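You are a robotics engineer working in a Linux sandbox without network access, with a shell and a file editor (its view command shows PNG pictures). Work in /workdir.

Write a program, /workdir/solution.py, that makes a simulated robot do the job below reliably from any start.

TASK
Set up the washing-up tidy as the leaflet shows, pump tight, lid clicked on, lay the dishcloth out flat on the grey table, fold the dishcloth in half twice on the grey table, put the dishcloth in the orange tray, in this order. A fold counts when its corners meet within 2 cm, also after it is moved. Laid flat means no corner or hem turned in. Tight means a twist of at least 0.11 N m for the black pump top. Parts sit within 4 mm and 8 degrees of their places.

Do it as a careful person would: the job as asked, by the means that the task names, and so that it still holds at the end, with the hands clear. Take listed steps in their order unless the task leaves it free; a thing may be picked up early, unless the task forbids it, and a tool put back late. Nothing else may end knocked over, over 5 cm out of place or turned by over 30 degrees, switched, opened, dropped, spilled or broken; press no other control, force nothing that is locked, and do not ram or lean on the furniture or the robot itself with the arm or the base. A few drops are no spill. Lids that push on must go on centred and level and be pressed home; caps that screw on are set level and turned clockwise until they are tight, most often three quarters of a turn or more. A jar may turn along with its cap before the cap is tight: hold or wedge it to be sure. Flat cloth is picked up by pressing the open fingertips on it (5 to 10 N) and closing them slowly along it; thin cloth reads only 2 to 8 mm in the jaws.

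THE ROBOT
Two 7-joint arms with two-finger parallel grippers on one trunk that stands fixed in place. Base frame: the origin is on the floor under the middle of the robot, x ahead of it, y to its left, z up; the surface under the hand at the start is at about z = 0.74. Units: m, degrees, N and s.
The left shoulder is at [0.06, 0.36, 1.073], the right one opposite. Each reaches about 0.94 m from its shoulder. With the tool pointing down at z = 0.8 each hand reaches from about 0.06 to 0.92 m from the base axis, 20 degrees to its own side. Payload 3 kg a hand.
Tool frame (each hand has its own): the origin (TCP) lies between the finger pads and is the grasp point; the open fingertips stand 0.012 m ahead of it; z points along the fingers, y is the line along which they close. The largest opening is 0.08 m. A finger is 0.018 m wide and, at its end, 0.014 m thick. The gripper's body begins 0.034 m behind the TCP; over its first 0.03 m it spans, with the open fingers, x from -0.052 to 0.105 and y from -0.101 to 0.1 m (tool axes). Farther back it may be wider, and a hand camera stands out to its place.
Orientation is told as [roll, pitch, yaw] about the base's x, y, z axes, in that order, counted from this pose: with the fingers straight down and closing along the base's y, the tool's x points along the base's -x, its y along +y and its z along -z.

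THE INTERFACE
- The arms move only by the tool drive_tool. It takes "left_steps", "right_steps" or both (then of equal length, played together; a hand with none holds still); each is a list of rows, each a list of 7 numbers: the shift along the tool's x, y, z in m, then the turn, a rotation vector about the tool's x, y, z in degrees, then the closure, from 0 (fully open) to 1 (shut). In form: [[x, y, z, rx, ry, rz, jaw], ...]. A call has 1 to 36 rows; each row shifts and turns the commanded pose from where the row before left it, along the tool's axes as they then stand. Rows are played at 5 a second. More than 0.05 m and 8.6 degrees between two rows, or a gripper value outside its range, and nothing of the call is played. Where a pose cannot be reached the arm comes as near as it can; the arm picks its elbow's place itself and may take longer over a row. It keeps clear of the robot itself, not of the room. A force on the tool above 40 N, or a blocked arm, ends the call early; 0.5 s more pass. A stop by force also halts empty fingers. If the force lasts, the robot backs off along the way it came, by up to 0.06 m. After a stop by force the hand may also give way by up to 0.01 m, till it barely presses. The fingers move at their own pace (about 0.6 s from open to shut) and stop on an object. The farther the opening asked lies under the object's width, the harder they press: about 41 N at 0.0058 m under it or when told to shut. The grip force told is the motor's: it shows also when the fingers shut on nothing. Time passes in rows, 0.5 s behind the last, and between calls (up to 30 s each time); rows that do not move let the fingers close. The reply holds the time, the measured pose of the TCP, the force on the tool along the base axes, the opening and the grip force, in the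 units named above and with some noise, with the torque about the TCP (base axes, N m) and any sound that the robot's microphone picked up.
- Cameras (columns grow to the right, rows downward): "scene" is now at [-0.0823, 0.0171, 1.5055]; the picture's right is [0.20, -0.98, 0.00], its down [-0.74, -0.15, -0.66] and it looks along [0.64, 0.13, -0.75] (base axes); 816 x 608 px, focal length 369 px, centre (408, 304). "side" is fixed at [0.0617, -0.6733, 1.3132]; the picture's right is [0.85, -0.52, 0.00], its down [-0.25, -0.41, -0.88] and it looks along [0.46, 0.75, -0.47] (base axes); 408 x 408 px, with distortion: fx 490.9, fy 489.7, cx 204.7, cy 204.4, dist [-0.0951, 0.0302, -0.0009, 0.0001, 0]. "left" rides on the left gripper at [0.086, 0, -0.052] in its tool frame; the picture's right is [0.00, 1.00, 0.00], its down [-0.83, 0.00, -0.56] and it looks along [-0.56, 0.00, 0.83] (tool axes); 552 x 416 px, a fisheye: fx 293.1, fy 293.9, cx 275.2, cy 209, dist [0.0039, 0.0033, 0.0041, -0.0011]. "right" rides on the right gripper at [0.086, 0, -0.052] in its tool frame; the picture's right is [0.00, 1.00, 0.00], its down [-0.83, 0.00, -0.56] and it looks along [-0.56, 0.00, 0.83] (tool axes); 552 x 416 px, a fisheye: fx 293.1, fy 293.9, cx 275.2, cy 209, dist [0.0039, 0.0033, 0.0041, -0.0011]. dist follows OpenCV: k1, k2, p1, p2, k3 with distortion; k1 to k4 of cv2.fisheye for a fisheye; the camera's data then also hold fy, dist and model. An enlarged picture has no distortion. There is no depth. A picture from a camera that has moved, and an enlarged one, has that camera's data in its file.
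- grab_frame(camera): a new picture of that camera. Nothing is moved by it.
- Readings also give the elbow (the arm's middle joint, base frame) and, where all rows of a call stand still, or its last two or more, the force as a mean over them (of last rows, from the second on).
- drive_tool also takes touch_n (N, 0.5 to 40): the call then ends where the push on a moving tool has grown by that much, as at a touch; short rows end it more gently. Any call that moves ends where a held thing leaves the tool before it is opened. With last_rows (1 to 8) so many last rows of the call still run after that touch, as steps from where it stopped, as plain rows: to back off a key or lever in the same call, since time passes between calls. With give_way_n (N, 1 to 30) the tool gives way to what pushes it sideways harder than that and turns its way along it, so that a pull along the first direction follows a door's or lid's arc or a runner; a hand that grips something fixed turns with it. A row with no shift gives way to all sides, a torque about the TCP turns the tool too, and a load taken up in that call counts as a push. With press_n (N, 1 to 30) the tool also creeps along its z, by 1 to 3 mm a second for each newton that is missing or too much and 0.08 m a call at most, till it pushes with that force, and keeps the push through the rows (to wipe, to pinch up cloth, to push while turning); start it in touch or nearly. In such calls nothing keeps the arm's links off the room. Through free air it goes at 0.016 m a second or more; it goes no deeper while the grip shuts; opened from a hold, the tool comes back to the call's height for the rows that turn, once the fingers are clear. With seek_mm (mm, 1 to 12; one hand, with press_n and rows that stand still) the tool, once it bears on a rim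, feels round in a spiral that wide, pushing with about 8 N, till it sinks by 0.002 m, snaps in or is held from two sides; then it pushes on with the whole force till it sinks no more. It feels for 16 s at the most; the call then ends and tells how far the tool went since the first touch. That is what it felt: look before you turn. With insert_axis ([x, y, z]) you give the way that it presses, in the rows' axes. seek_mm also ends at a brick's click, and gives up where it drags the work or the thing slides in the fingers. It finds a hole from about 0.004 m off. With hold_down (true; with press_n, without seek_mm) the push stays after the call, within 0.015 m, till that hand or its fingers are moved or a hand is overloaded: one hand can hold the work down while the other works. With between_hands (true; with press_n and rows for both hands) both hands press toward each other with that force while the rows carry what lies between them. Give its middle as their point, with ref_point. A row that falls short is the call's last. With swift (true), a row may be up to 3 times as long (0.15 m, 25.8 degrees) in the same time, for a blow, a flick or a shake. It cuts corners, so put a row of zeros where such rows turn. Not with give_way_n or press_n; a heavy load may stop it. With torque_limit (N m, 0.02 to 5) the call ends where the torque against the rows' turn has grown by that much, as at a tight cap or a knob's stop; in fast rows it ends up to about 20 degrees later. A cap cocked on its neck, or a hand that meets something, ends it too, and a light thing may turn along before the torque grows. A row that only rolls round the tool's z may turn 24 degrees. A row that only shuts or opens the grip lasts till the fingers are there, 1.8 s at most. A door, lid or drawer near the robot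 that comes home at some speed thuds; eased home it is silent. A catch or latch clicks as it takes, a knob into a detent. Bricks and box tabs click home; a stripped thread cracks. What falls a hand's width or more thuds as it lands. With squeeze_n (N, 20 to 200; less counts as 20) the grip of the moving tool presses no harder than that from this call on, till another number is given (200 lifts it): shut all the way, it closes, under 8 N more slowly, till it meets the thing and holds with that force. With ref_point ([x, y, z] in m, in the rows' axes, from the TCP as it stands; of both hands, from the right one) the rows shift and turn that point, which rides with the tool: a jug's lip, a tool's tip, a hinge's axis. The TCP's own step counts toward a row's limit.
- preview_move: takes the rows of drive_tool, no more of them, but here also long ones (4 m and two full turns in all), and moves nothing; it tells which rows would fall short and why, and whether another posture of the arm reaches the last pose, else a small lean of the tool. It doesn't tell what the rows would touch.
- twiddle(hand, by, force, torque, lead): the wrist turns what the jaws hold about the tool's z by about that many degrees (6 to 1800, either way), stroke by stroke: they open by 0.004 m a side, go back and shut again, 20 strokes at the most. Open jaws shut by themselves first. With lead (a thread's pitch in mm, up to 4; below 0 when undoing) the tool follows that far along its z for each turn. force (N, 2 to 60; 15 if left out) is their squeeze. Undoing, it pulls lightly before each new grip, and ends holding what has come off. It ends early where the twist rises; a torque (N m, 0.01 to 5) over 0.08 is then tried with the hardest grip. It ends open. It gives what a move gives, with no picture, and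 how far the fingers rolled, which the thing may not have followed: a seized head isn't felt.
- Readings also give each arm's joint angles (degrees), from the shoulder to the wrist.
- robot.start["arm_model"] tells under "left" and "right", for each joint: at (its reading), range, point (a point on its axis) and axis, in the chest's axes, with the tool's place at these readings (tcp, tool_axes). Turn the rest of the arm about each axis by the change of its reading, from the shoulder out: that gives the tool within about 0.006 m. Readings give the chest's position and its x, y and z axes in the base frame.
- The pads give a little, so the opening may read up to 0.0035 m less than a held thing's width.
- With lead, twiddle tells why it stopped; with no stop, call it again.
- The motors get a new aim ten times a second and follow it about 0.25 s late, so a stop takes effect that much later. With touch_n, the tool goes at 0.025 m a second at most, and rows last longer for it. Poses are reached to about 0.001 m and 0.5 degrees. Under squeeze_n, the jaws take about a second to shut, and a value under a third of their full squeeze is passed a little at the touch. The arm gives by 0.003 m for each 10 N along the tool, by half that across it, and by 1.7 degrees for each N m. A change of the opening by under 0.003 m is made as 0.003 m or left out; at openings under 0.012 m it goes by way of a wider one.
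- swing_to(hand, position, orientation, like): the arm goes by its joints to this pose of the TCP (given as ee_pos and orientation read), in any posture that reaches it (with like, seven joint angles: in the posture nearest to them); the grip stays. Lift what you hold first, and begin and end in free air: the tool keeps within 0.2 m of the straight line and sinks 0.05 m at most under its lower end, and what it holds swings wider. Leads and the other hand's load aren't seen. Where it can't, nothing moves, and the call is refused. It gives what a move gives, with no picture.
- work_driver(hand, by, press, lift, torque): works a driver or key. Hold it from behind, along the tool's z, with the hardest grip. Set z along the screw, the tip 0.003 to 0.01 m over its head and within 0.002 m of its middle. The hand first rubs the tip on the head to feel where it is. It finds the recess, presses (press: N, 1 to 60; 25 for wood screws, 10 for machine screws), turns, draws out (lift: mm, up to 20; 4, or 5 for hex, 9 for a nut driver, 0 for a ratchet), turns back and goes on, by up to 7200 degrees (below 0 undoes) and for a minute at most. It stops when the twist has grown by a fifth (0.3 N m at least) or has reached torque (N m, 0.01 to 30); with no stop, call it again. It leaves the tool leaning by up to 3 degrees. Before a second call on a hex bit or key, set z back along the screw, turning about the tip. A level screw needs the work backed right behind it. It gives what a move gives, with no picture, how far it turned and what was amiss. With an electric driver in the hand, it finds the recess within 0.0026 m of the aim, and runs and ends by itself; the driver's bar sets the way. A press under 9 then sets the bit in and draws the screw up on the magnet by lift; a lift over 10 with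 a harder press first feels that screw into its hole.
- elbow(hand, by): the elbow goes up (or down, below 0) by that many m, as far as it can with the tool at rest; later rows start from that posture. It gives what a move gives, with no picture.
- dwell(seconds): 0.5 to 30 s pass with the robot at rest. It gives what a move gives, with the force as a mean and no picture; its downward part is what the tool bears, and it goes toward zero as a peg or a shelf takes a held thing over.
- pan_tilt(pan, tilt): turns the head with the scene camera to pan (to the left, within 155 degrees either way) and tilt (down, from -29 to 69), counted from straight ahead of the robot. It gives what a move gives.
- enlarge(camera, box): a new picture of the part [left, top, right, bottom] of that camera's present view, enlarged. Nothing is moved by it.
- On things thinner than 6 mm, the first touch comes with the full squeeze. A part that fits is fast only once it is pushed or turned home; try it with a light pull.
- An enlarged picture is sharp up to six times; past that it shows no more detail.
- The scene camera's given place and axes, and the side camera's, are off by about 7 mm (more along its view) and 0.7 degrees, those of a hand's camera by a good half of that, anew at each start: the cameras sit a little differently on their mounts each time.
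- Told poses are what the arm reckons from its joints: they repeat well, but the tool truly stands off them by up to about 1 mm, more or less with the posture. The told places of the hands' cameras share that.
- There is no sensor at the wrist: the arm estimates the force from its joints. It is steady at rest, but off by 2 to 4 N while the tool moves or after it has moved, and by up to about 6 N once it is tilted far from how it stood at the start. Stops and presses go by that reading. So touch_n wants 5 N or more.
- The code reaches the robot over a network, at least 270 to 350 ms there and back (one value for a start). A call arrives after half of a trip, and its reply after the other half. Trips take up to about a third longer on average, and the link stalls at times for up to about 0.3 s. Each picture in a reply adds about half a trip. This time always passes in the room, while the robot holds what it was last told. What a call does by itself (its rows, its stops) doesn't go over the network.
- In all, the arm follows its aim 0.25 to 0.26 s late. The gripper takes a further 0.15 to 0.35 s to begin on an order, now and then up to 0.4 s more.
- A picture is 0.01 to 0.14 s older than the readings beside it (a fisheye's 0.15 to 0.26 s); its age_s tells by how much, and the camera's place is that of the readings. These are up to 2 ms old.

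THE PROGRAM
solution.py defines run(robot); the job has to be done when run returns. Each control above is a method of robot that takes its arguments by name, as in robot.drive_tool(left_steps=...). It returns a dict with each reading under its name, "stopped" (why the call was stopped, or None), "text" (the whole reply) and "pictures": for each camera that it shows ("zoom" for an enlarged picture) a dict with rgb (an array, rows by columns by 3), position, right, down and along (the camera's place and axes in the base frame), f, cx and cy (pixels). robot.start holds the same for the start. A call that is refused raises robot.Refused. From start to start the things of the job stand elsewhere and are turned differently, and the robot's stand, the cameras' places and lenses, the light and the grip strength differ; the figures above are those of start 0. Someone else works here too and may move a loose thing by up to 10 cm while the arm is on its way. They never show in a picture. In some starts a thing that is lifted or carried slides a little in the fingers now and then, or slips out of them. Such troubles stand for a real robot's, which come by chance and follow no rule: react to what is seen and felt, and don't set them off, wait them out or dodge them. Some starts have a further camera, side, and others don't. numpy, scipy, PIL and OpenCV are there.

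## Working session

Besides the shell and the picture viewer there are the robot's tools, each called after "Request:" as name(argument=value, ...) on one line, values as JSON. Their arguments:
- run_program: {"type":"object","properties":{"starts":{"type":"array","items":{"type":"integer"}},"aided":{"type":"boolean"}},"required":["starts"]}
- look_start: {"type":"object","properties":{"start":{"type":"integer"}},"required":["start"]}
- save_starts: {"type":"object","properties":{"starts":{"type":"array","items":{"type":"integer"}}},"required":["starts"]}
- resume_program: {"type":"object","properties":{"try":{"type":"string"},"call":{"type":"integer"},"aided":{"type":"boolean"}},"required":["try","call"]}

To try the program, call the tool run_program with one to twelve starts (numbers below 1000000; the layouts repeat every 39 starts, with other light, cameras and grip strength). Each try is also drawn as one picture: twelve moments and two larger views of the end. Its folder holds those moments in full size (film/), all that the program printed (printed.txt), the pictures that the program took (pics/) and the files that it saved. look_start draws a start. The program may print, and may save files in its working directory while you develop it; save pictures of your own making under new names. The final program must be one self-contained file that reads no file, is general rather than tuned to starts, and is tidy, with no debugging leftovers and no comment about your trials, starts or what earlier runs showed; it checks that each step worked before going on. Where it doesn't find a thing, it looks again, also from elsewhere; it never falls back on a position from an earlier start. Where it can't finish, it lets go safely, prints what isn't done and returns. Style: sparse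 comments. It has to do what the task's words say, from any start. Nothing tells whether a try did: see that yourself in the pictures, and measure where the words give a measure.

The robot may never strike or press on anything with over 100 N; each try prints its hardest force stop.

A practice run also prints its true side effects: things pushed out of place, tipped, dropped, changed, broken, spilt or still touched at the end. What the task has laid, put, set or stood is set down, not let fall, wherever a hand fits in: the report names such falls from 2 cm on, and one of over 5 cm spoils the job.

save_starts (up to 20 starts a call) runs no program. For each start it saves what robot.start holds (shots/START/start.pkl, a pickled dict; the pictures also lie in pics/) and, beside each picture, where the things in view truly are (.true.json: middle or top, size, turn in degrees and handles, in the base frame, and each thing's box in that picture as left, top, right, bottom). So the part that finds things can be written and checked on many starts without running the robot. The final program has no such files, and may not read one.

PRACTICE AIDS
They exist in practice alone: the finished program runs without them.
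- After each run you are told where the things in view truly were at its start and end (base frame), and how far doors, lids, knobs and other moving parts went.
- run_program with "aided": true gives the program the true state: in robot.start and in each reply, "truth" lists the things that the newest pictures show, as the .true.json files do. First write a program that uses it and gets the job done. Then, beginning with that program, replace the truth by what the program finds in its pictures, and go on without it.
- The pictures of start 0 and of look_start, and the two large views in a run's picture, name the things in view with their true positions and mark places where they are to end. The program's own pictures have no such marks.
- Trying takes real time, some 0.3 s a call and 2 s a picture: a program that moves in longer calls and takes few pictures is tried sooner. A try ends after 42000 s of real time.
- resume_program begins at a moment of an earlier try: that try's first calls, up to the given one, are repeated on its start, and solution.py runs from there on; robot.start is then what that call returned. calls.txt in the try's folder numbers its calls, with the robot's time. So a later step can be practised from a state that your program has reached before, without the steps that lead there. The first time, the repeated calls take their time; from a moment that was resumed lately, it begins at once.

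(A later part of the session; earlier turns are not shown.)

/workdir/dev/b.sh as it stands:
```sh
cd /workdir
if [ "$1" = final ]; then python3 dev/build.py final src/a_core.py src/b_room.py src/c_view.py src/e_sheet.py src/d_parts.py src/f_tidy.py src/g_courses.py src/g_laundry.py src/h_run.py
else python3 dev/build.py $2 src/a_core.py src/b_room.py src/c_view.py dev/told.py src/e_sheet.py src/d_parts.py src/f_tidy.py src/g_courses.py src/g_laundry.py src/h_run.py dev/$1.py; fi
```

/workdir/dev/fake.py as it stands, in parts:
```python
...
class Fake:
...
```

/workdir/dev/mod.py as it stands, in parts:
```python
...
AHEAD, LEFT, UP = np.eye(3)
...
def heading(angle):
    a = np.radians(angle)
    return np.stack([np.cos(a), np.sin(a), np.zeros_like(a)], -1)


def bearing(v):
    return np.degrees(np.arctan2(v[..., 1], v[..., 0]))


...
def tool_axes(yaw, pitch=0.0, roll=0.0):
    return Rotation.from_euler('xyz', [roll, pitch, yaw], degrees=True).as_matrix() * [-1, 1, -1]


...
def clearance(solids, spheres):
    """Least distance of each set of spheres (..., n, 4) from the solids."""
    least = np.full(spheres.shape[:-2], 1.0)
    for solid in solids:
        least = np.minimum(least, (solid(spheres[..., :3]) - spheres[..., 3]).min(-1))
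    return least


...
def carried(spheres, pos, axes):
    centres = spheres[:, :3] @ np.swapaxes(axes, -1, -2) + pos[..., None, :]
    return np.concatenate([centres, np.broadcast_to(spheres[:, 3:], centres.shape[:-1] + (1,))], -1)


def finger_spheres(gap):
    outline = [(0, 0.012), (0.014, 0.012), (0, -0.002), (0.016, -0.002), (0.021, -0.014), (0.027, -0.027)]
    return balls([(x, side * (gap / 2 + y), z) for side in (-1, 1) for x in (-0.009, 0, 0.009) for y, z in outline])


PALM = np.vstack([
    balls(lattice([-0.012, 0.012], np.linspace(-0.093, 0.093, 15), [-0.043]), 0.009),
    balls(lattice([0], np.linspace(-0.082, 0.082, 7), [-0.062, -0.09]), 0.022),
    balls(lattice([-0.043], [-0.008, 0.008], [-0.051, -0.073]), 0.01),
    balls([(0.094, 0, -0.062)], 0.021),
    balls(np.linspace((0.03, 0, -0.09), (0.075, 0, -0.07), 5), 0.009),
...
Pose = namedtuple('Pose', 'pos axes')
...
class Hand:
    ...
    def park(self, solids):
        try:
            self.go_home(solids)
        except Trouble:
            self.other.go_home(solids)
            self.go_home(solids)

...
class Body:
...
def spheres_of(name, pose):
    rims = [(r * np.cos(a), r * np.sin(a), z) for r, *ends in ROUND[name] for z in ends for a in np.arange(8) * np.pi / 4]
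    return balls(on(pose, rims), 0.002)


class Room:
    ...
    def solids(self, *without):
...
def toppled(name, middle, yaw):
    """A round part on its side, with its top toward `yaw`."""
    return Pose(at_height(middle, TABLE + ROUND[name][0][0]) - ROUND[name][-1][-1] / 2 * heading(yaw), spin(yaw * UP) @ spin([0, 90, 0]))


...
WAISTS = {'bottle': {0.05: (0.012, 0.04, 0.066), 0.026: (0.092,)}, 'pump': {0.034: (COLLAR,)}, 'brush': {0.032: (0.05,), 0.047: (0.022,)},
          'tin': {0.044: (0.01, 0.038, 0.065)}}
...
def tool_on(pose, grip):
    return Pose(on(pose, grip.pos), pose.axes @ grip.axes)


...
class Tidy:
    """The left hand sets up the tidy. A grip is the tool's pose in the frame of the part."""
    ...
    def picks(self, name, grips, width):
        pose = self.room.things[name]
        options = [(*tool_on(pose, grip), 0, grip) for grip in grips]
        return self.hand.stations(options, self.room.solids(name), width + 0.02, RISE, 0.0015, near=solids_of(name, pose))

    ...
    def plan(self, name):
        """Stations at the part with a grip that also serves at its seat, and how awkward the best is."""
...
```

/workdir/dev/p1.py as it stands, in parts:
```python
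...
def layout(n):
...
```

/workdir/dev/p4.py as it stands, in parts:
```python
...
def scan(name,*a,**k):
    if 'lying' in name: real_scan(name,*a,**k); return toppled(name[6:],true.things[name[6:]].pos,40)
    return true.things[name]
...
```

```bash
cd /workdir/dev; python3 - <<'EOF'
from p1 import *
room=layout(0)
for name in('bottle','brush','tin'):
    print(name,[round(float(clearance(room.solids(name)[1:],spheres_of(name,toppled(name,room.things[name].pos,y)))),3) for y in range(0,360,40)])
EOF
sed -i 's/true.things\[name\[6:\]\].pos,40)/vec(0.47,0.2,0),40)/' p4.py; for S in 117 134; do S=$S timeout 280 python3 p4.py 17 x 2>&1 | grep -v "SEEN\|PLAN [bpdtls]\|stroke\|short\|gap\|twist\|spout" | head -14 | cut -c1-160; done
```

```text
bottle [0.011, 0.013, 0.018, 0.022, 0.008, 0.013, 0.013, 0.02, 0.021]
brush [0.035, 0.019, 0.026, 0.019, 0.032, 0.034, 0.023, 0.024, 0.029]
tin [0.018, 0.016, 0.029, 0.028, 0.016, 0.022, 0.018, 0.031, 0.023]
FAILED the front edge of the table is not in view
Not done: setting up the tidy; laying out, folding and stowing the dishcloth (the front edge of the table is not in view).
corners apart 0 mm, open 0.00
0.10821723937988281
FAILED the front edge of the table is not in view
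Not done: setting up the tidy; laying out, folding and stowing the dishcloth (the front edge of the table is not in view).
corners apart 0 mm, open 0.00
0.1107025146484375
```

```bash
cd /workdir/dev; python3 - <<'EOF'
from p1 import *
mod.trace=lambda *a:None; mod.log=lambda *a:None
for name in('bottle','brush'):
    f=Fake(0); body=Body(f); room=layout(0); job=Tidy(body,room,None); h=body.left
    body.right.park(room.solids()); body.left.park(room.solids())
    pose=room.things[name]=toppled(name,room.things[name].pos,40)
    print(name,pose.pos,job.plan(name)[0])
    tops = heading(bearing(UP @ pose.axes) + np.arange(-30, 31, 15))
    for width,heights in WAISTS[name].items():
      for z in heights:
        grips=[Pose(z * UP + 0.004 * top, tool_axes(bearing(top) + flip, pitch))  for top in tops for flip in (0, 180) for pitch in range(-120, 121, 15)]
        grips=[g for g in grips if (pose.axes @ g.axes)[2, 2] < -0.75]
        P=[tool_on(pose,g) for g in grips]; pos=np.array([p.pos for p in P]); ax=np.array([p.axes for p in P])
        fin=np.array([clearance([s],carried(finger_spheres(width+.02),pos,ax)) for s in room.solids(name)]); palm=clearance(room.solids(),carried(PALM,pos,ax))
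        k=np.minimum(fin.min(0),palm).argmax()
        print(' ',width,z,len(grips),'fin %.4f (%d) palm %.4f'%(fin[:,k].min(),fin[:,k].argmin(),palm[k]),len(job.picks(name,grips,width)))
EOF
```

```text
bottle [0.48896589 0.4710856  0.765     ] 99
  0.05 0.012 43 fin 0.0151 (0) palm 0.0111 28
  0.05 0.04 43 fin 0.0087 (18) palm 0.0070 10
  0.05 0.066 43 fin 0.0150 (18) palm 0.0024 5
  0.026 0.092 43 fin -0.0004 (10) palm -0.0048 0
brush [0.46048658 0.3624308  0.7635    ] 99
  0.032 0.05 43 fin 0.0155 (0) palm 0.0158 68
  0.047 0.022 43 fin 0.0155 (0) palm 0.0145 55
```

```bash
cd /workdir/dev; sed -i 's/vec(0.47,0.2,0),40)/vec(0.5,0.15,0),150)/' p4.py; S=134 timeout 400 python3 p4.py 0 x 2>&1 | grep -v "SEEN\|PLAN [bpdtls]\|stroke\|short\|gap\|twist\|spout" | head -24 | cut -c1-160; cd ..; sh dev/b.sh r_mix
```

```text
edges 0.3920 0.6015
mount [0. 0. 0. 0. 0. 0.] rms 0.00 trusted 21.0
edges 0.3920 0.6015
CLOTH 1 share 0.34 open 0.00 top -740 (  0    0 -740) (  0    0 -740) (  0    0 -740) (  0    0 -740) | 0 0 0 0 max 0 
TROUBLE toppled tin
   guesses [('tin', 2.0), ('lying tin', 5)]
   mouth light 0.14 facing 150
DONE setting up the tidy
CLOTH 2 share 0.34 open 0.00 top -740 (  0    0 -740) (  0    0 -740) (  0    0 -740) (  0    0 -740) | 0 0 0 0 max 0 
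   PLAN right 2.4 (array([ 0.8215, -0.1875,  0.76  ]), np.float64(-1.2722218725854067e-14))
   PLAN right 2.4 (array([ 0.8215, -0.1875,  0.76  ]), np.float64(-1.2722218725854067e-14))
   PLAN right 2.4 (array([ 0.8215, -0.1875,  0.76  ]), np.float64(-1.2722218725854067e-14))
   PLAN right 2.4 (array([ 0.8215, -0.1875,  0.76  ]), np.float64(-1.2722218725854067e-14))
   PLAN right 2.4 (array([ 0.8215, -0.1875,  0.76  ]), np.float64(-1.2722218725854067e-14))
TROUBLE the tray does not go where it should
CLOTH 3 share 0.34 open 0.00 top -740 (  0    0 -740) (  0    0 -740) (  0    0 -740) (  0    0 -740) | 0 0 0 0 max 0 
   PLAN right 2.4 (array([ 0.8215, -0.1875,  0.76  ]), np.float64(-1.2722218725854067e-14))
   PLAN right 2.4 (array([ 0.8215, -0.1875,  0.76  ]), np.float64(-1.2722218725854067e-14))
   PLAN right 2.4 (array([ 0.8215, -0.1875,  0.76  ]), np.float64(-1.2722218725854067e-14))
   PLAN right 2.4 (array([ 0.8215, -0.1875,  0.76  ]), np.float64(-1.2722218725854067e-14))
   PLAN right 2.4 (array([ 0.8215, -0.1875,  0.76  ]), np.float64(-1.2722218725854067e-14))
TROUBLE the tray does not go where it should
CLOTH 4 share 0.34 open 0.00 top -740 (  0    0 -740) (  0    0 -740) (  0    0 -740) (  0    0 -740) | 0 0 0 0 max 0 
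   PLAN right 2.4 (array([ 0.8215, -0.1875,  0.76  ]), np.float64(-1.2722218725854067e-14))
```

Request:
run_program(starts=[117,118,119,121,125,126,129,131,134,42,90,83], aided=true)

```text
start 117: the program ran to its end; ended at 343 s after 126 calls; force stops 0; side effects: st bottle on the floor; picture: runs/031_start117/film.png
truly, at the start (base frame, m): tidy base middle [0.737, 0.398, 0.751], turned 91.0 degrees; brown soap bottle middle [0.527, 0.503, 0.789], turned 24.0 degrees; brush dish middle [0.478, 0.295, 0.754], turned 95.0 degrees; steel tin middle [0.61, 0.525, 0.777], turned -11.0 degrees; round pot brush middle [0.485, 0.383, 0.772], turned 107.0 degrees; black pump top middle [0.606, 0.327, 0.754], turned -64.0 degrees; wooden tin lid middle [0.639, 0.242, 0.748], turned -25.0 degrees; dishcloth middle [0.654, 0.066, 0.756], its own corners [[0.624, 0.073, 0.741], [0.607, 0.003, 0.748], [0.685, -0.021, 0.741], [0.691, 0.191, 0.741]], 28% lying open; grey table top [0.748, 0.14, 0.74], turned -90.0 degrees; tray top [0.556, -0.181, 0.744], turned -96.0 degrees; pump block middle [0.589, 0.421, 0.768], turned -72.0 degrees; orange tray middle [0.556, -0.181, 0.751], turned -96.0 degrees
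truly, at the end (base frame, m): tidy base middle [0.737, 0.398, 0.751], turned 91.0 degrees; brown soap bottle middle [0.529, 0.33, 0.025], turned 132.0 degrees; brush dish middle [0.478, 0.295, 0.754], turned 95.0 degrees; steel tin middle [0.61, 0.525, 0.777], turned -11.0 degrees; round pot brush middle [0.487, 0.379, 0.772], turned 106.0 degrees; black pump top middle [0.606, 0.327, 0.754], turned -64.0 degrees; wooden tin lid middle [0.639, 0.242, 0.748], turned -25.0 degrees; dishcloth middle [0.654, 0.066, 0.756], its own corners [[0.624, 0.073, 0.741], [0.607, 0.003, 0.748], [0.685, -0.021, 0.741], [0.691, 0.191, 0.741]], 28% lying open; grey table top [0.748, 0.14, 0.74], turned -90.0 degrees; tray top [0.508, -0.186, 0.744], turned -123.0 degrees; pump block middle [0.589, 0.421, 0.768], turned -72.0 degrees
Not done: setting up the tidy; laying out, folding and stowing the dishcloth (the bottle is not where it was).
corners apart 212 mm, open 0.28

start 118: the program ran to its end; ended at 1000 s after 414 calls; force stops 0; side effects: none; picture: runs/031_start118/film.png
truly, at the start (base frame, m): tidy base middle [0.639, 0.334, 0.751], turned -78.0 degrees; brown soap bottle middle [0.508, 0.442, 0.789], turned -70.0 degrees; brush dish middle [0.359, 0.332, 0.754], turned -24.0 degrees; steel tin middle [0.584, 0.497, 0.777], turned -160.0 degrees; round pot brush middle [0.335, 0.472, 0.772], turned 103.0 degrees; black pump top middle [0.469, 0.185, 0.754], turned 125.0 degrees; wooden tin lid middle [0.37, 0.124, 0.748], turned 59.0 degrees; dishcloth middle [0.548, 0.036, 0.758], its own corners [[0.511, 0.053, 0.741], [0.495, -0.03, 0.761], [0.538, -0.049, 0.741], [0.661, 0.138, 0.741]], 30% lying open; grey table top [0.648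, 0.09, 0.74], turned -90.0 degrees; tray top [0.573, -0.156, 0.744], turned -101.0 degrees; pump block middle [0.507, 0.358, 0.768], turned -121.0 degrees; orange tray middle [0.573, -0.156, 0.751], turned -101.0 degrees; tidy leaflet middle [0.875, 0.28, 0.873], turned -91.0 degrees
truly, at the end (base frame, m): tidy base middle [0.64, 0.334, 0.751], turned -78.0 degrees; brown soap bottle middle [0.627, 0.401, 0.795], turned 65.0 degrees; brush dish middle [0.64, 0.333, 0.76], turned -123.0 degrees; steel tin middle [0.655, 0.265, 0.783], turned -160.0 degrees; round pot brush middle [0.64, 0.332, 0.782], turned -76.0 degrees; black pump top middle [0.618, 0.399, 0.827], turned -76.0 degrees; wooden tin lid middle [0.655, 0.265, 0.823], turned 118.0 degrees; dishcloth middle [0.566, -0.149, 0.748], its own corners [[0.499, -0.071, 0.75], [0.511, -0.083, 0.745], [0.502, -0.069, 0.746], [0.501, -0.067, 0.748]], 26% lying open; grey table top [0.648, 0.09, 0.74], turned -90.0 degrees; tray top [0.572, -0.157, 0.744], turned -102.0 degrees; pump block middle [0.507, 0.358, 0.768], turned -121.0 degrees; drip stand insert middle [0.774, -0.635, 0.937], turned -90.0 degrees; drip stand middle [0.779, -0.635, 0.926], turned -90.0 degrees
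The tidy is set up and the folded dishcloth is in the tray.
corners apart 19 mm, open 0.26

start 119: the program ran to its end; ended at 1193 s after 511 calls; force stops 0; side effects: none; picture: runs/031_start119/film.png
truly, at the start (base frame, m): tidy base middle [0.664, 0.339, 0.751], turned -96.0 degrees; brown soap bottle middle [0.444, 0.458, 0.789], turned 160.0 degrees; brush dish middle [0.369, 0.359, 0.754], turned -142.0 degrees; steel tin middle [0.556, 0.473, 0.777], turned -24.0 degrees; round pot brush middle [0.386, 0.167, 0.772], turned -106.0 degrees; black pump top middle [0.487, 0.263, 0.754], turned -42.0 degrees; wooden tin lid middle [0.337, 0.253, 0.748], turned -122.0 degrees; dishcloth middle [0.565, 0.037, 0.757], its own corners [[0.536, 0.033, 0.741], [0.512, -0.031, 0.762], [0.579, -0.066, 0.741], [0.676, 0.149, 0.741]], 35% lying open; grey table top [0.648, 0.09, 0.74], turned -90.0 degrees; tray top [0.625, -0.176, 0.744], turned -104.0 degrees; pump block middle [0.536, 0.373, 0.768], turned -77.0 degrees; orange tray middle [0.625, -0.176, 0.751], turned -104.0 degrees; tidy leaflet middle [0.871, 0.286, 0.873], turned -86.0 degrees
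truly, at the end (base frame, m): tidy base middle [0.664, 0.339, 0.751], turned -96.0 degrees; brown soap bottle middle [0.671, 0.408, 0.795], turned -86.0 degrees; brush dish middle [0.664, 0.339, 0.76], turned 128.0 degrees; steel tin middle [0.655, 0.27, 0.783], turned -33.0 degrees; round pot brush middle [0.663, 0.338, 0.782], turned -73.0 degrees; black pump top middle [0.662, 0.409, 0.827], turned -96.0 degrees; wooden tin lid middle [0.655, 0.27, 0.823], turned -52.0 degrees; dishcloth middle [0.619, -0.166, 0.748], its own corners [[0.552, -0.087, 0.752], [0.559, -0.085, 0.749], [0.555, -0.087, 0.749], [0.556, -0.084, 0.751]], 26% lying open; grey table top [0.648, 0.09, 0.74], turned -90.0 degrees; tray top [0.625, -0.177, 0.744], turned -104.0 degrees; pump block middle [0.536, 0.373, 0.768], turned -77.0 degrees; drip stand insert middle [0.774, -0.635, 0.937], turned -90.0 degrees; drip stand middle [0.779, -0.635, 0.926], turned -90.0 degrees
The tidy is set up and the folded dishcloth is in the tray.
corners apart 8 mm, open 0.26

start 121: the program ran to its end; ended at 598 s after 217 calls; force stops 0; side effects: none; picture: runs/031_start121/film.png
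truly, at the start (base frame, m): tidy base middle [0.759, 0.449, 0.751], turned 121.0 degrees; brown soap bottle middle [0.608, 0.539, 0.789], turned -74.0 degrees; brush dish middle [0.462, 0.564, 0.754], turned -55.0 degrees; steel tin middle [0.585, 0.318, 0.777], turned -85.0 degrees; round pot brush middle [0.532, 0.446, 0.772], turned -2.0 degrees; black pump top middle [0.434, 0.436, 0.754], turned -164.0 degrees; wooden tin lid middle [0.506, 0.298, 0.748], turned -26.0 degrees; dishcloth middle [0.666, 0.116, 0.757], its own corners [[0.64, 0.136, 0.741], [0.625, 0.034, 0.764], [0.656, 0.018, 0.752], [0.768, 0.213, 0.741]], 30% lying open; grey table top [0.748, 0.19, 0.74], turned -90.0 degrees; tray top [0.574, -0.051, 0.744], turned -97.0 degrees; orange tray middle [0.574, -0.051, 0.751], turned -97.0 degrees; pump block middle [0.624, 0.462, 0.768], turned -72.0 degrees
truly, at the end (base frame, m): tidy base middle [0.759, 0.449, 0.751], turned 121.0 degrees; brown soap bottle middle [0.796, 0.39, 0.795], turned -93.0 degrees; brush dish middle [0.462, 0.564, 0.754], turned -55.0 degrees; steel tin middle [0.585, 0.318, 0.777], turned -85.0 degrees; round pot brush middle [0.532, 0.446, 0.772], turned -2.0 degrees; black pump top middle [0.416, 0.434, 0.754], turned -171.0 degrees; wooden tin lid middle [0.506, 0.298, 0.748], turned -26.0 degrees; dishcloth middle [0.666, 0.116, 0.757], its own corners [[0.64, 0.136, 0.741], [0.625, 0.034, 0.764], [0.656, 0.018, 0.752], [0.768, 0.213, 0.741]], 30% lying open; grey table top [0.748, 0.19, 0.74], turned -90.0 degrees; tray top [0.574, -0.051, 0.744], turned -97.0 degrees; pump block middle [0.624, 0.462, 0.768], turned -72.0 degrees
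Not done: setting up the tidy; laying out, folding and stowing the dishcloth (the pump does not go into its place).
corners apart 230 mm, open 0.30

start 125: the program ran to its end; ended at 653 s after 310 calls; force stops 0; side effects: none; picture: runs/031_start125/film.png
truly, at the start (base frame, m): tidy base middle [0.582, 0.363, 0.751], turned -89.0 degrees; brown soap bottle middle [0.399, 0.317, 0.789], turned -4.0 degrees; brush dish middle [0.425, 0.515, 0.754], turned 67.0 degrees; steel tin middle [0.49, 0.336, 0.777], turned -170.0 degrees; round pot brush middle [0.52, 0.562, 0.772], turned -44.0 degrees; black pump top middle [0.376, 0.184, 0.754], turned -11.0 degrees; wooden tin lid middle [0.335, 0.511, 0.748], turned -103.0 degrees; dishcloth middle [0.504, 0.096, 0.755], its own corners [[0.478, 0.106, 0.741], [0.466, -0.003, 0.741], [0.48, 0.009, 0.744], [0.603, 0.208, 0.741]], 27% lying open; grey table top [0.598, 0.14, 0.74], turned -90.0 degrees; tray top [0.434, -0.174, 0.744], turned -92.0 degrees; pump block middle [0.481, 0.427, 0.768], turned -70.0 degrees; orange tray middle [0.434, -0.174, 0.751], turned -92.0 degrees
truly, at the end (base frame, m): tidy base middle [0.582, 0.363, 0.751], turned -89.0 degrees; brown soap bottle middle [0.581, 0.432, 0.795], turned 145.0 degrees; brush dish middle [0.583, 0.364, 0.76], turned -123.0 degrees; steel tin middle [0.582, 0.294, 0.783], turned 170.0 degrees; round pot brush middle [0.582, 0.365, 0.782], turned -68.0 degrees; black pump top middle [0.573, 0.432, 0.827], turned -90.0 degrees; wooden tin lid middle [0.334, 0.51, 0.748], turned -97.0 degrees; dishcloth middle [0.504, 0.096, 0.755], its own corners [[0.478, 0.106, 0.741], [0.466, -0.003, 0.741], [0.48, 0.009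, 0.744], [0.603, 0.208, 0.741]], 27% lying open; grey table top [0.598, 0.14, 0.74], turned -90.0 degrees; tray top [0.434, -0.174, 0.744], turned -92.0 degrees; pump block middle [0.481, 0.427, 0.768], turned -70.0 degrees; drip stand insert middle [0.724, -0.585, 0.937], turned -90.0 degrees; drip stand middle [0.729, -0.585, 0.926], turned -90.0 degrees
Not done: setting up the tidy; laying out, folding and stowing the dishcloth (cannot find the base).
corners apart 252 mm, open 0.27

start 126: the program ran to its end; ended at 511 s after 234 calls; force stops 0; side effects: st brush on the floor; picture: runs/031_start126/film.png
truly, at the start (base frame, m): tidy base middle [0.793, 0.359, 0.751], turned 101.0 degrees; brown soap bottle middle [0.576, 0.506, 0.789], turned 75.0 degrees; brush dish middle [0.509, 0.406, 0.754], turned 81.0 degrees; steel tin middle [0.613, 0.214, 0.777], turned 105.0 degrees; round pot brush middle [0.501, 0.482, 0.772], turned 8.0 degrees; black pump top middle [0.703, 0.486, 0.761], turned 25.0 degrees; wooden tin lid middle [0.539, 0.315, 0.748], turned -16.0 degrees; dishcloth middle [0.678, -0.014, 0.757], its own corners [[0.653, -0.008, 0.741], [0.63, -0.069, 0.749], [0.662, -0.104, 0.741], [0.769, 0.093, 0.751]], 28% lying open; grey table top [0.748, 0.09, 0.74], turned -90.0 degrees; tray top [0.659, -0.225, 0.744], turned -87.0 degrees; orange tray middle [0.659, -0.225, 0.751], turned -87.0 degrees; pump block middle [0.61, 0.397, 0.768], turned -68.0 degrees
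truly, at the end (base frame, m): tidy base middle [0.792, 0.359, 0.751], turned 101.0 degrees; brown soap bottle middle [0.804, 0.291, 0.795], turned 175.0 degrees; brush dish middle [0.792, 0.358, 0.76], turned -179.0 degrees; steel tin middle [0.613, 0.214, 0.777], turned 105.0 degrees; round pot brush middle [0.19, 0.428, 0.023], turned -139.0 degrees; black pump top middle [0.812, 0.293, 0.827], turned 101.0 degrees; wooden tin lid middle [0.541, 0.315, 0.748], turned -16.0 degrees; dishcloth middle [0.678, -0.014, 0.757], its own corners [[0.653, -0.008, 0.741], [0.63, -0.069, 0.749], [0.662, -0.104, 0.741], [0.769, 0.093, 0.751]], 28% lying open; grey table top [0.748, 0.09, 0.74], turned -90.0 degrees; tray top [0.659, -0.225, 0.744], turned -87.0 degrees; pump block middle [0.61, 0.397, 0.768], turned -68.0 degrees
Not done: setting up the tidy; laying out, folding and stowing the dishcloth (the brush cannot be reached).
corners apart 224 mm, open 0.28

start 129: the program ran to its end; ended at 1250 s after 529 calls; force stops 0; side effects: none; picture: runs/031_start129/film.png
truly, at the start (base frame, m): tidy base middle [0.853, 0.324, 0.751], turned -102.0 degrees; brown soap bottle middle [0.731, 0.196, 0.789], turned -6.0 degrees; brush dish middle [0.604, 0.437, 0.754], turned -142.0 degrees; steel tin middle [0.695, 0.278, 0.777], turned 84.0 degrees; round pot brush middle [0.512, 0.339, 0.772], turned 118.0 degrees; black pump top middle [0.479, 0.454, 0.754], turned 133.0 degrees; wooden tin lid middle [0.7, 0.418, 0.748], turned 18.0 degrees; dishcloth middle [0.739, 0.025, 0.761], its own corners [[0.711, 0.038, 0.741], [0.708, -0.05, 0.765], [0.737, -0.059, 0.76], [0.767, 0.116, 0.745]], 20% lying open; grey table top [0.798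, 0.09, 0.74], turned -90.0 degrees; tray top [0.66, -0.208, 0.744], turned -94.0 degrees; pump block middle [0.561, 0.242, 0.768], turned -108.0 degrees; orange tray middle [0.66, -0.208, 0.751], turned -94.0 degrees
truly, at the end (base frame, m): tidy base middle [0.851, 0.326, 0.751], turned -101.0 degrees; brown soap bottle middle [0.865, 0.395, 0.795], turned -62.0 degrees; brush dish middle [0.851, 0.326, 0.76], turned 124.0 degrees; steel tin middle [0.839, 0.257, 0.783], turned 74.0 degrees; round pot brush middle [0.851, 0.325, 0.782], turned 108.0 degrees; black pump top middle [0.857, 0.396, 0.827], turned -98.0 degrees; wooden tin lid middle [0.839, 0.257, 0.823], turned 39.0 degrees; dishcloth middle [0.586, -0.031, 0.741], its own corners [[0.444, 0.133, 0.741], [0.718, 0.133, 0.751], [0.728, -0.193, 0.741], [0.455, -0.2, 0.741]], 99% lying open; grey table top [0.798, 0.09, 0.74], turned -90.0 degrees; tray top [0.941, -0.241, 0.744], turned -90.0 degrees; pump block middle [0.561, 0.242, 0.768], turned -108.0 degrees; tidy leaflet middle [1.04, 0.264, 0.873], turned -89.0 degrees; orange tray middle [0.941, -0.241, 0.751], turned -90.0 degrees
cap
corners apart 432 mm, open 0.99

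start 131: the program ran to its end; ended at 831 s after 317 calls; force stops 0; side effects: none; picture: runs/031_start131/film.png
truly, at the start (base frame, m): tidy base middle [0.768, 0.286, 0.751], turned -75.0 degrees; brown soap bottle middle [0.517, 0.309, 0.789], turned 78.0 degrees; brush dish middle [0.696, 0.468, 0.754], turned 162.0 degrees; steel tin middle [0.546, 0.475, 0.777], turned 169.0 degrees; round pot brush middle [0.468, 0.216, 0.772], turned 176.0 degrees; black pump top middle [0.475, 0.383, 0.754], turned -86.0 degrees; wooden tin lid middle [0.635, 0.195, 0.748], turned 19.0 degrees; dishcloth middle [0.649, -0.004, 0.758], its own corners [[0.617, 0.012, 0.741], [0.582, -0.039, 0.753], [0.631, -0.091, 0.762], [0.767, 0.088, 0.741]], 29% lying open; grey table top [0.748, 0.09, 0.74], turned -90.0 degrees; tray top [0.542, -0.192, 0.744], turned -81.0 degrees; orange tray middle [0.542, -0.192, 0.751], turned -81.0 degrees; pump block middle [0.633, 0.278, 0.768], turned -68.0 degrees
truly, at the end (base frame, m): tidy base middle [0.768, 0.286, 0.751], turned -75.0 degrees; brown soap bottle middle [0.479, 0.058, 0.765], turned 162.0 degrees; brush dish middle [0.696, 0.468, 0.754], turned 162.0 degrees; steel tin middle [0.546, 0.475, 0.777], turned 169.0 degrees; round pot brush middle [0.468, 0.216, 0.772], turned 176.0 degrees; black pump top middle [0.475, 0.383, 0.754], turned -86.0 degrees; wooden tin lid middle [0.635, 0.195, 0.748], turned 19.0 degrees; dishcloth middle [0.649, -0.004, 0.758], its own corners [[0.617, 0.012, 0.741], [0.582, -0.039, 0.753], [0.631, -0.091, 0.762], [0.767, 0.088, 0.741]], 29% lying open; grey table top [0.748, 0.09, 0.74], turned -90.0 degrees; tray top [0.542, -0.192, 0.744], turned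 -81.0 degrees; pump block middle [0.633, 0.278, 0.768], turned -68.0 degrees
Not done: setting up the tidy; laying out, folding and stowing the dishcloth (the bottle does not go into its place).
corners apart 226 mm, open 0.29

start 134: the program ran to its end; ended at 679 s after 322 calls; force stops 0; side effects: none; picture: runs/031_start134/film.png
truly, at the start (base frame, m): tidy base middle [0.679, 0.396, 0.751], turned 104.0 degrees; brown soap bottle middle [0.528, 0.462, 0.789], turned -7.0 degrees; brush dish middle [0.318, 0.277, 0.754], turned -31.0 degrees; steel tin middle [0.395, 0.102, 0.777], turned -40.0 degrees; round pot brush middle [0.444, 0.361, 0.772], turned 146.0 degrees; black pump top middle [0.482, 0.205, 0.754], turned 92.0 degrees; wooden tin lid middle [0.649, 0.222, 0.748], turned -105.0 degrees; dishcloth middle [0.573, 0.032, 0.757], its own corners [[0.546, 0.046, 0.741], [0.51, -0.003, 0.765], [0.583, -0.063, 0.742], [0.655, 0.14, 0.744]], 30% lying open; grey table top [0.648, 0.09, 0.74], turned -90.0 degrees; tray top [0.549, -0.167, 0.744], turned -94.0 degrees; pump block middle [0.557, 0.357, 0.768], turned -89.0 degrees; orange tray middle [0.549, -0.167, 0.751], turned -94.0 degrees
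truly, at the end (base frame, m): tidy base middle [0.679, 0.396, 0.751], turned 104.0 degrees; brown soap bottle middle [0.696, 0.329, 0.795], turned 103.0 degrees; brush dish middle [0.68, 0.396, 0.76], turned 119.0 degrees; steel tin middle [0.394, 0.101, 0.777], turned -40.0 degrees; round pot brush middle [0.625, 0.282, 0.763], turned 10.0 degrees; black pump top middle [0.704, 0.331, 0.827], turned 104.0 degrees; wooden tin lid middle [0.649, 0.222, 0.748], turned -105.0 degrees; dishcloth middle [0.573, 0.032, 0.757], its own corners [[0.546, 0.046, 0.741], [0.51, -0.003, 0.765], [0.583, -0.063, 0.742], [0.655, 0.14, 0.744]], 30% lying open; grey table top [0.648, 0.09, 0.74], turned -90.0 degrees; tray top [0.549, -0.167, 0.744], turned -94.0 degrees; pump block middle [0.558, 0.357, 0.768], turned -89.0 degrees; drip stand insert middle [0.774, -0.635, 0.937], turned -90.0 degrees; drip stand middle [0.779, -0.635, 0.926], turned -90.0 degrees
Not done: setting up the tidy; laying out, folding and stowing the dishcloth (something is in the way).
corners apart 215 mm, open 0.30

start 42: the program ran to its end; ended at 456 s after 157 calls; force stops 0; side effects: none; picture: runs/031_start42/film.png
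truly, at the start (base frame, m): tidy base middle [0.598, 0.44, 0.751], turned -4.0 degrees; brown soap bottle middle [0.401, 0.389, 0.789], turned -25.0 degrees; brush dish middle [0.36, 0.129, 0.754], turned 49.0 degrees; steel tin middle [0.612, 0.202, 0.777], turned -81.0 degrees; round pot brush middle [0.424, 0.495, 0.772], turned -159.0 degrees; black pump top middle [0.602, 0.292, 0.754], turned -131.0 degrees; wooden tin lid middle [0.448, 0.202, 0.748], turned 20.0 degrees; dishcloth middle [0.54, 0.022, 0.759], its own corners [[0.514, 0.026, 0.741], [0.48, -0.049, 0.75], [0.543, -0.063, 0.743], [0.619, 0.145, 0.741]], 29% lying open; grey table top [0.648, 0.09, 0.74], turned -90.0 degrees; tray top [0.506, -0.174, 0.744], turned -80.0 degrees; pump block middle [0.511, 0.35, 0.768], turned -91.0 degrees; orange tray middle [0.506, -0.174, 0.751], turned -80.0 degrees; tidy leaflet middle [0.84, 0.24, 0.873], turned -90.0 degrees
truly, at the end (base frame, m): tidy base middle [0.598, 0.44, 0.751], turned -4.0 degrees; brown soap bottle middle [0.424, 0.345, 0.765], turned -33.0 degrees; brush dish middle [0.36, 0.129, 0.754], turned 49.0 degrees; steel tin middle [0.612, 0.202, 0.777], turned -81.0 degrees; round pot brush middle [0.424, 0.495, 0.772], turned -159.0 degrees; black pump top middle [0.602, 0.292, 0.754], turned -131.0 degrees; wooden tin lid middle [0.448, 0.202, 0.748], turned 20.0 degrees; dishcloth middle [0.54, 0.022, 0.759], its own corners [[0.514, 0.026, 0.741], [0.48, -0.049, 0.75], [0.543, -0.063, 0.743], [0.619, 0.145, 0.741]], 29% lying open; grey table top [0.648, 0.09, 0.74], turned -90.0 degrees; tray top [0.506, -0.174, 0.744], turned -80.0 degrees; pump block middle [0.511, 0.35, 0.768], turned -90.0 degrees; drip stand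 insert middle [0.774, -0.635, 0.937], turned -90.0 degrees; drip stand middle [0.779, -0.635, 0.926], turned -90.0 degrees
Not done: setting up the tidy; laying out, folding and stowing the dishcloth (the base is not where it was).
corners apart 239 mm, open 0.29

start 90: the program ran to its end; ended at 1099 s after 473 calls; force stops 2, the hardest at 40 N; side effects: none; picture: runs/031_start90/film.png
truly, at the start (base frame, m): tidy base middle [0.853, 0.324, 0.751], turned -102.0 degrees; brown soap bottle middle [0.731, 0.196, 0.789], turned -6.0 degrees; brush dish middle [0.604, 0.437, 0.754], turned -142.0 degrees; steel tin middle [0.695, 0.278, 0.777], turned 84.0 degrees; round pot brush middle [0.512, 0.339, 0.772], turned 118.0 degrees; black pump top middle [0.479, 0.454, 0.754], turned 133.0 degrees; wooden tin lid middle [0.7, 0.418, 0.748], turned 18.0 degrees; dishcloth middle [0.739, 0.025, 0.761], its own corners [[0.711, 0.038, 0.741], [0.708, -0.05, 0.765], [0.737, -0.059, 0.76], [0.767, 0.116, 0.745]], 20% lying open; grey table top [0.798, 0.09, 0.74], turned -90.0 degrees; tray top [0.66, -0.208, 0.744], turned -94.0 degrees; pump block middle [0.561, 0.242, 0.768], turned -108.0 degrees; orange tray middle [0.66, -0.208, 0.751], turned -94.0 degrees
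truly, at the end (base frame, m): tidy base middle [0.852, 0.324, 0.751], turned -101.0 degrees; brown soap bottle middle [0.867, 0.391, 0.795], turned -148.0 degrees; brush dish middle [0.852, 0.324, 0.76], turned 18.0 degrees; steel tin middle [0.84, 0.256, 0.783], turned 43.0 degrees; round pot brush middle [0.853, 0.325, 0.782], turned 29.0 degrees; black pump top middle [0.859, 0.393, 0.827], turned -102.0 degrees; wooden tin lid middle [0.84, 0.256, 0.823], turned -62.0 degrees; dishcloth middle [0.653, -0.202, 0.748], its own corners [[0.575, -0.131, 0.748], [0.57, -0.142, 0.752], [0.573, -0.135, 0.75], [0.581, -0.128, 0.749]], 26% lying open; grey table top [0.798, 0.09, 0.74], turned -90.0 degrees; tray top [0.659, -0.209, 0.744], turned -95.0 degrees; pump block middle [0.561, 0.242, 0.768], turned -108.0 degrees
The tidy is set up and the folded dishcloth is in the tray.
corners apart 18 mm, open 0.26

start 83: the program ran to its end; ended at 1251 s after 488 calls; force stops 0; side effects: none; picture: runs/031_start83/film.png
truly, at the start (base frame, m): tidy base middle [0.697, 0.333, 0.751], turned 71.0 degrees; brown soap bottle middle [0.64, 0.515, 0.789], turned -145.0 degrees; brush dish middle [0.395, 0.522, 0.754], turned 77.0 degrees; steel tin middle [0.413, 0.235, 0.777], turned -12.0 degrees; round pot brush middle [0.429, 0.337, 0.772], turned 83.0 degrees; black pump top middle [0.511, 0.507, 0.754], turned 51.0 degrees; wooden tin lid middle [0.572, 0.243, 0.748], turned 114.0 degrees; dishcloth middle [0.655, 0.064, 0.758], its own corners [[0.624, 0.071, 0.741], [0.581, 0.01, 0.746], [0.639, -0.007, 0.75], [0.664, 0.117, 0.759]], 25% lying open; grey table top [0.698, 0.14, 0.74], turned -90.0 degrees; tray top [0.642,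 -0.128, 0.744], turned -72.0 degrees; pump block middle [0.552, 0.363, 0.768], turned -121.0 degrees; orange tray middle [0.642, -0.128, 0.751], turned -72.0 degrees; tidy leaflet middle [0.91, 0.287, 0.873], turned -90.0 degrees
truly, at the end (base frame, m): tidy base middle [0.697, 0.333, 0.751], turned 71.0 degrees; brown soap bottle middle [0.64, 0.515, 0.789], turned -145.0 degrees; brush dish middle [0.395, 0.522, 0.754], turned 77.0 degrees; steel tin middle [0.413, 0.235, 0.777], turned -12.0 degrees; round pot brush middle [0.429, 0.337, 0.772], turned 83.0 degrees; black pump top middle [0.511, 0.507, 0.754], turned 51.0 degrees; wooden tin lid middle [0.572, 0.243, 0.748], turned 114.0 degrees; dishcloth middle [0.488, -0.013, 0.741], its own corners [[0.655, 0.119, 0.744], [0.657, -0.149, 0.741], [0.321, -0.148, 0.739], [0.34, 0.103, 0.769]], 97% lying open; grey table top [0.698, 0.14, 0.74], turned -90.0 degrees; tray top [0.89, -0.19, 0.744], turned -90.0 degrees; pump block middle [0.552, 0.363, 0.768], turned -121.0 degrees
cap
corners apart 428 mm, open 0.97
```

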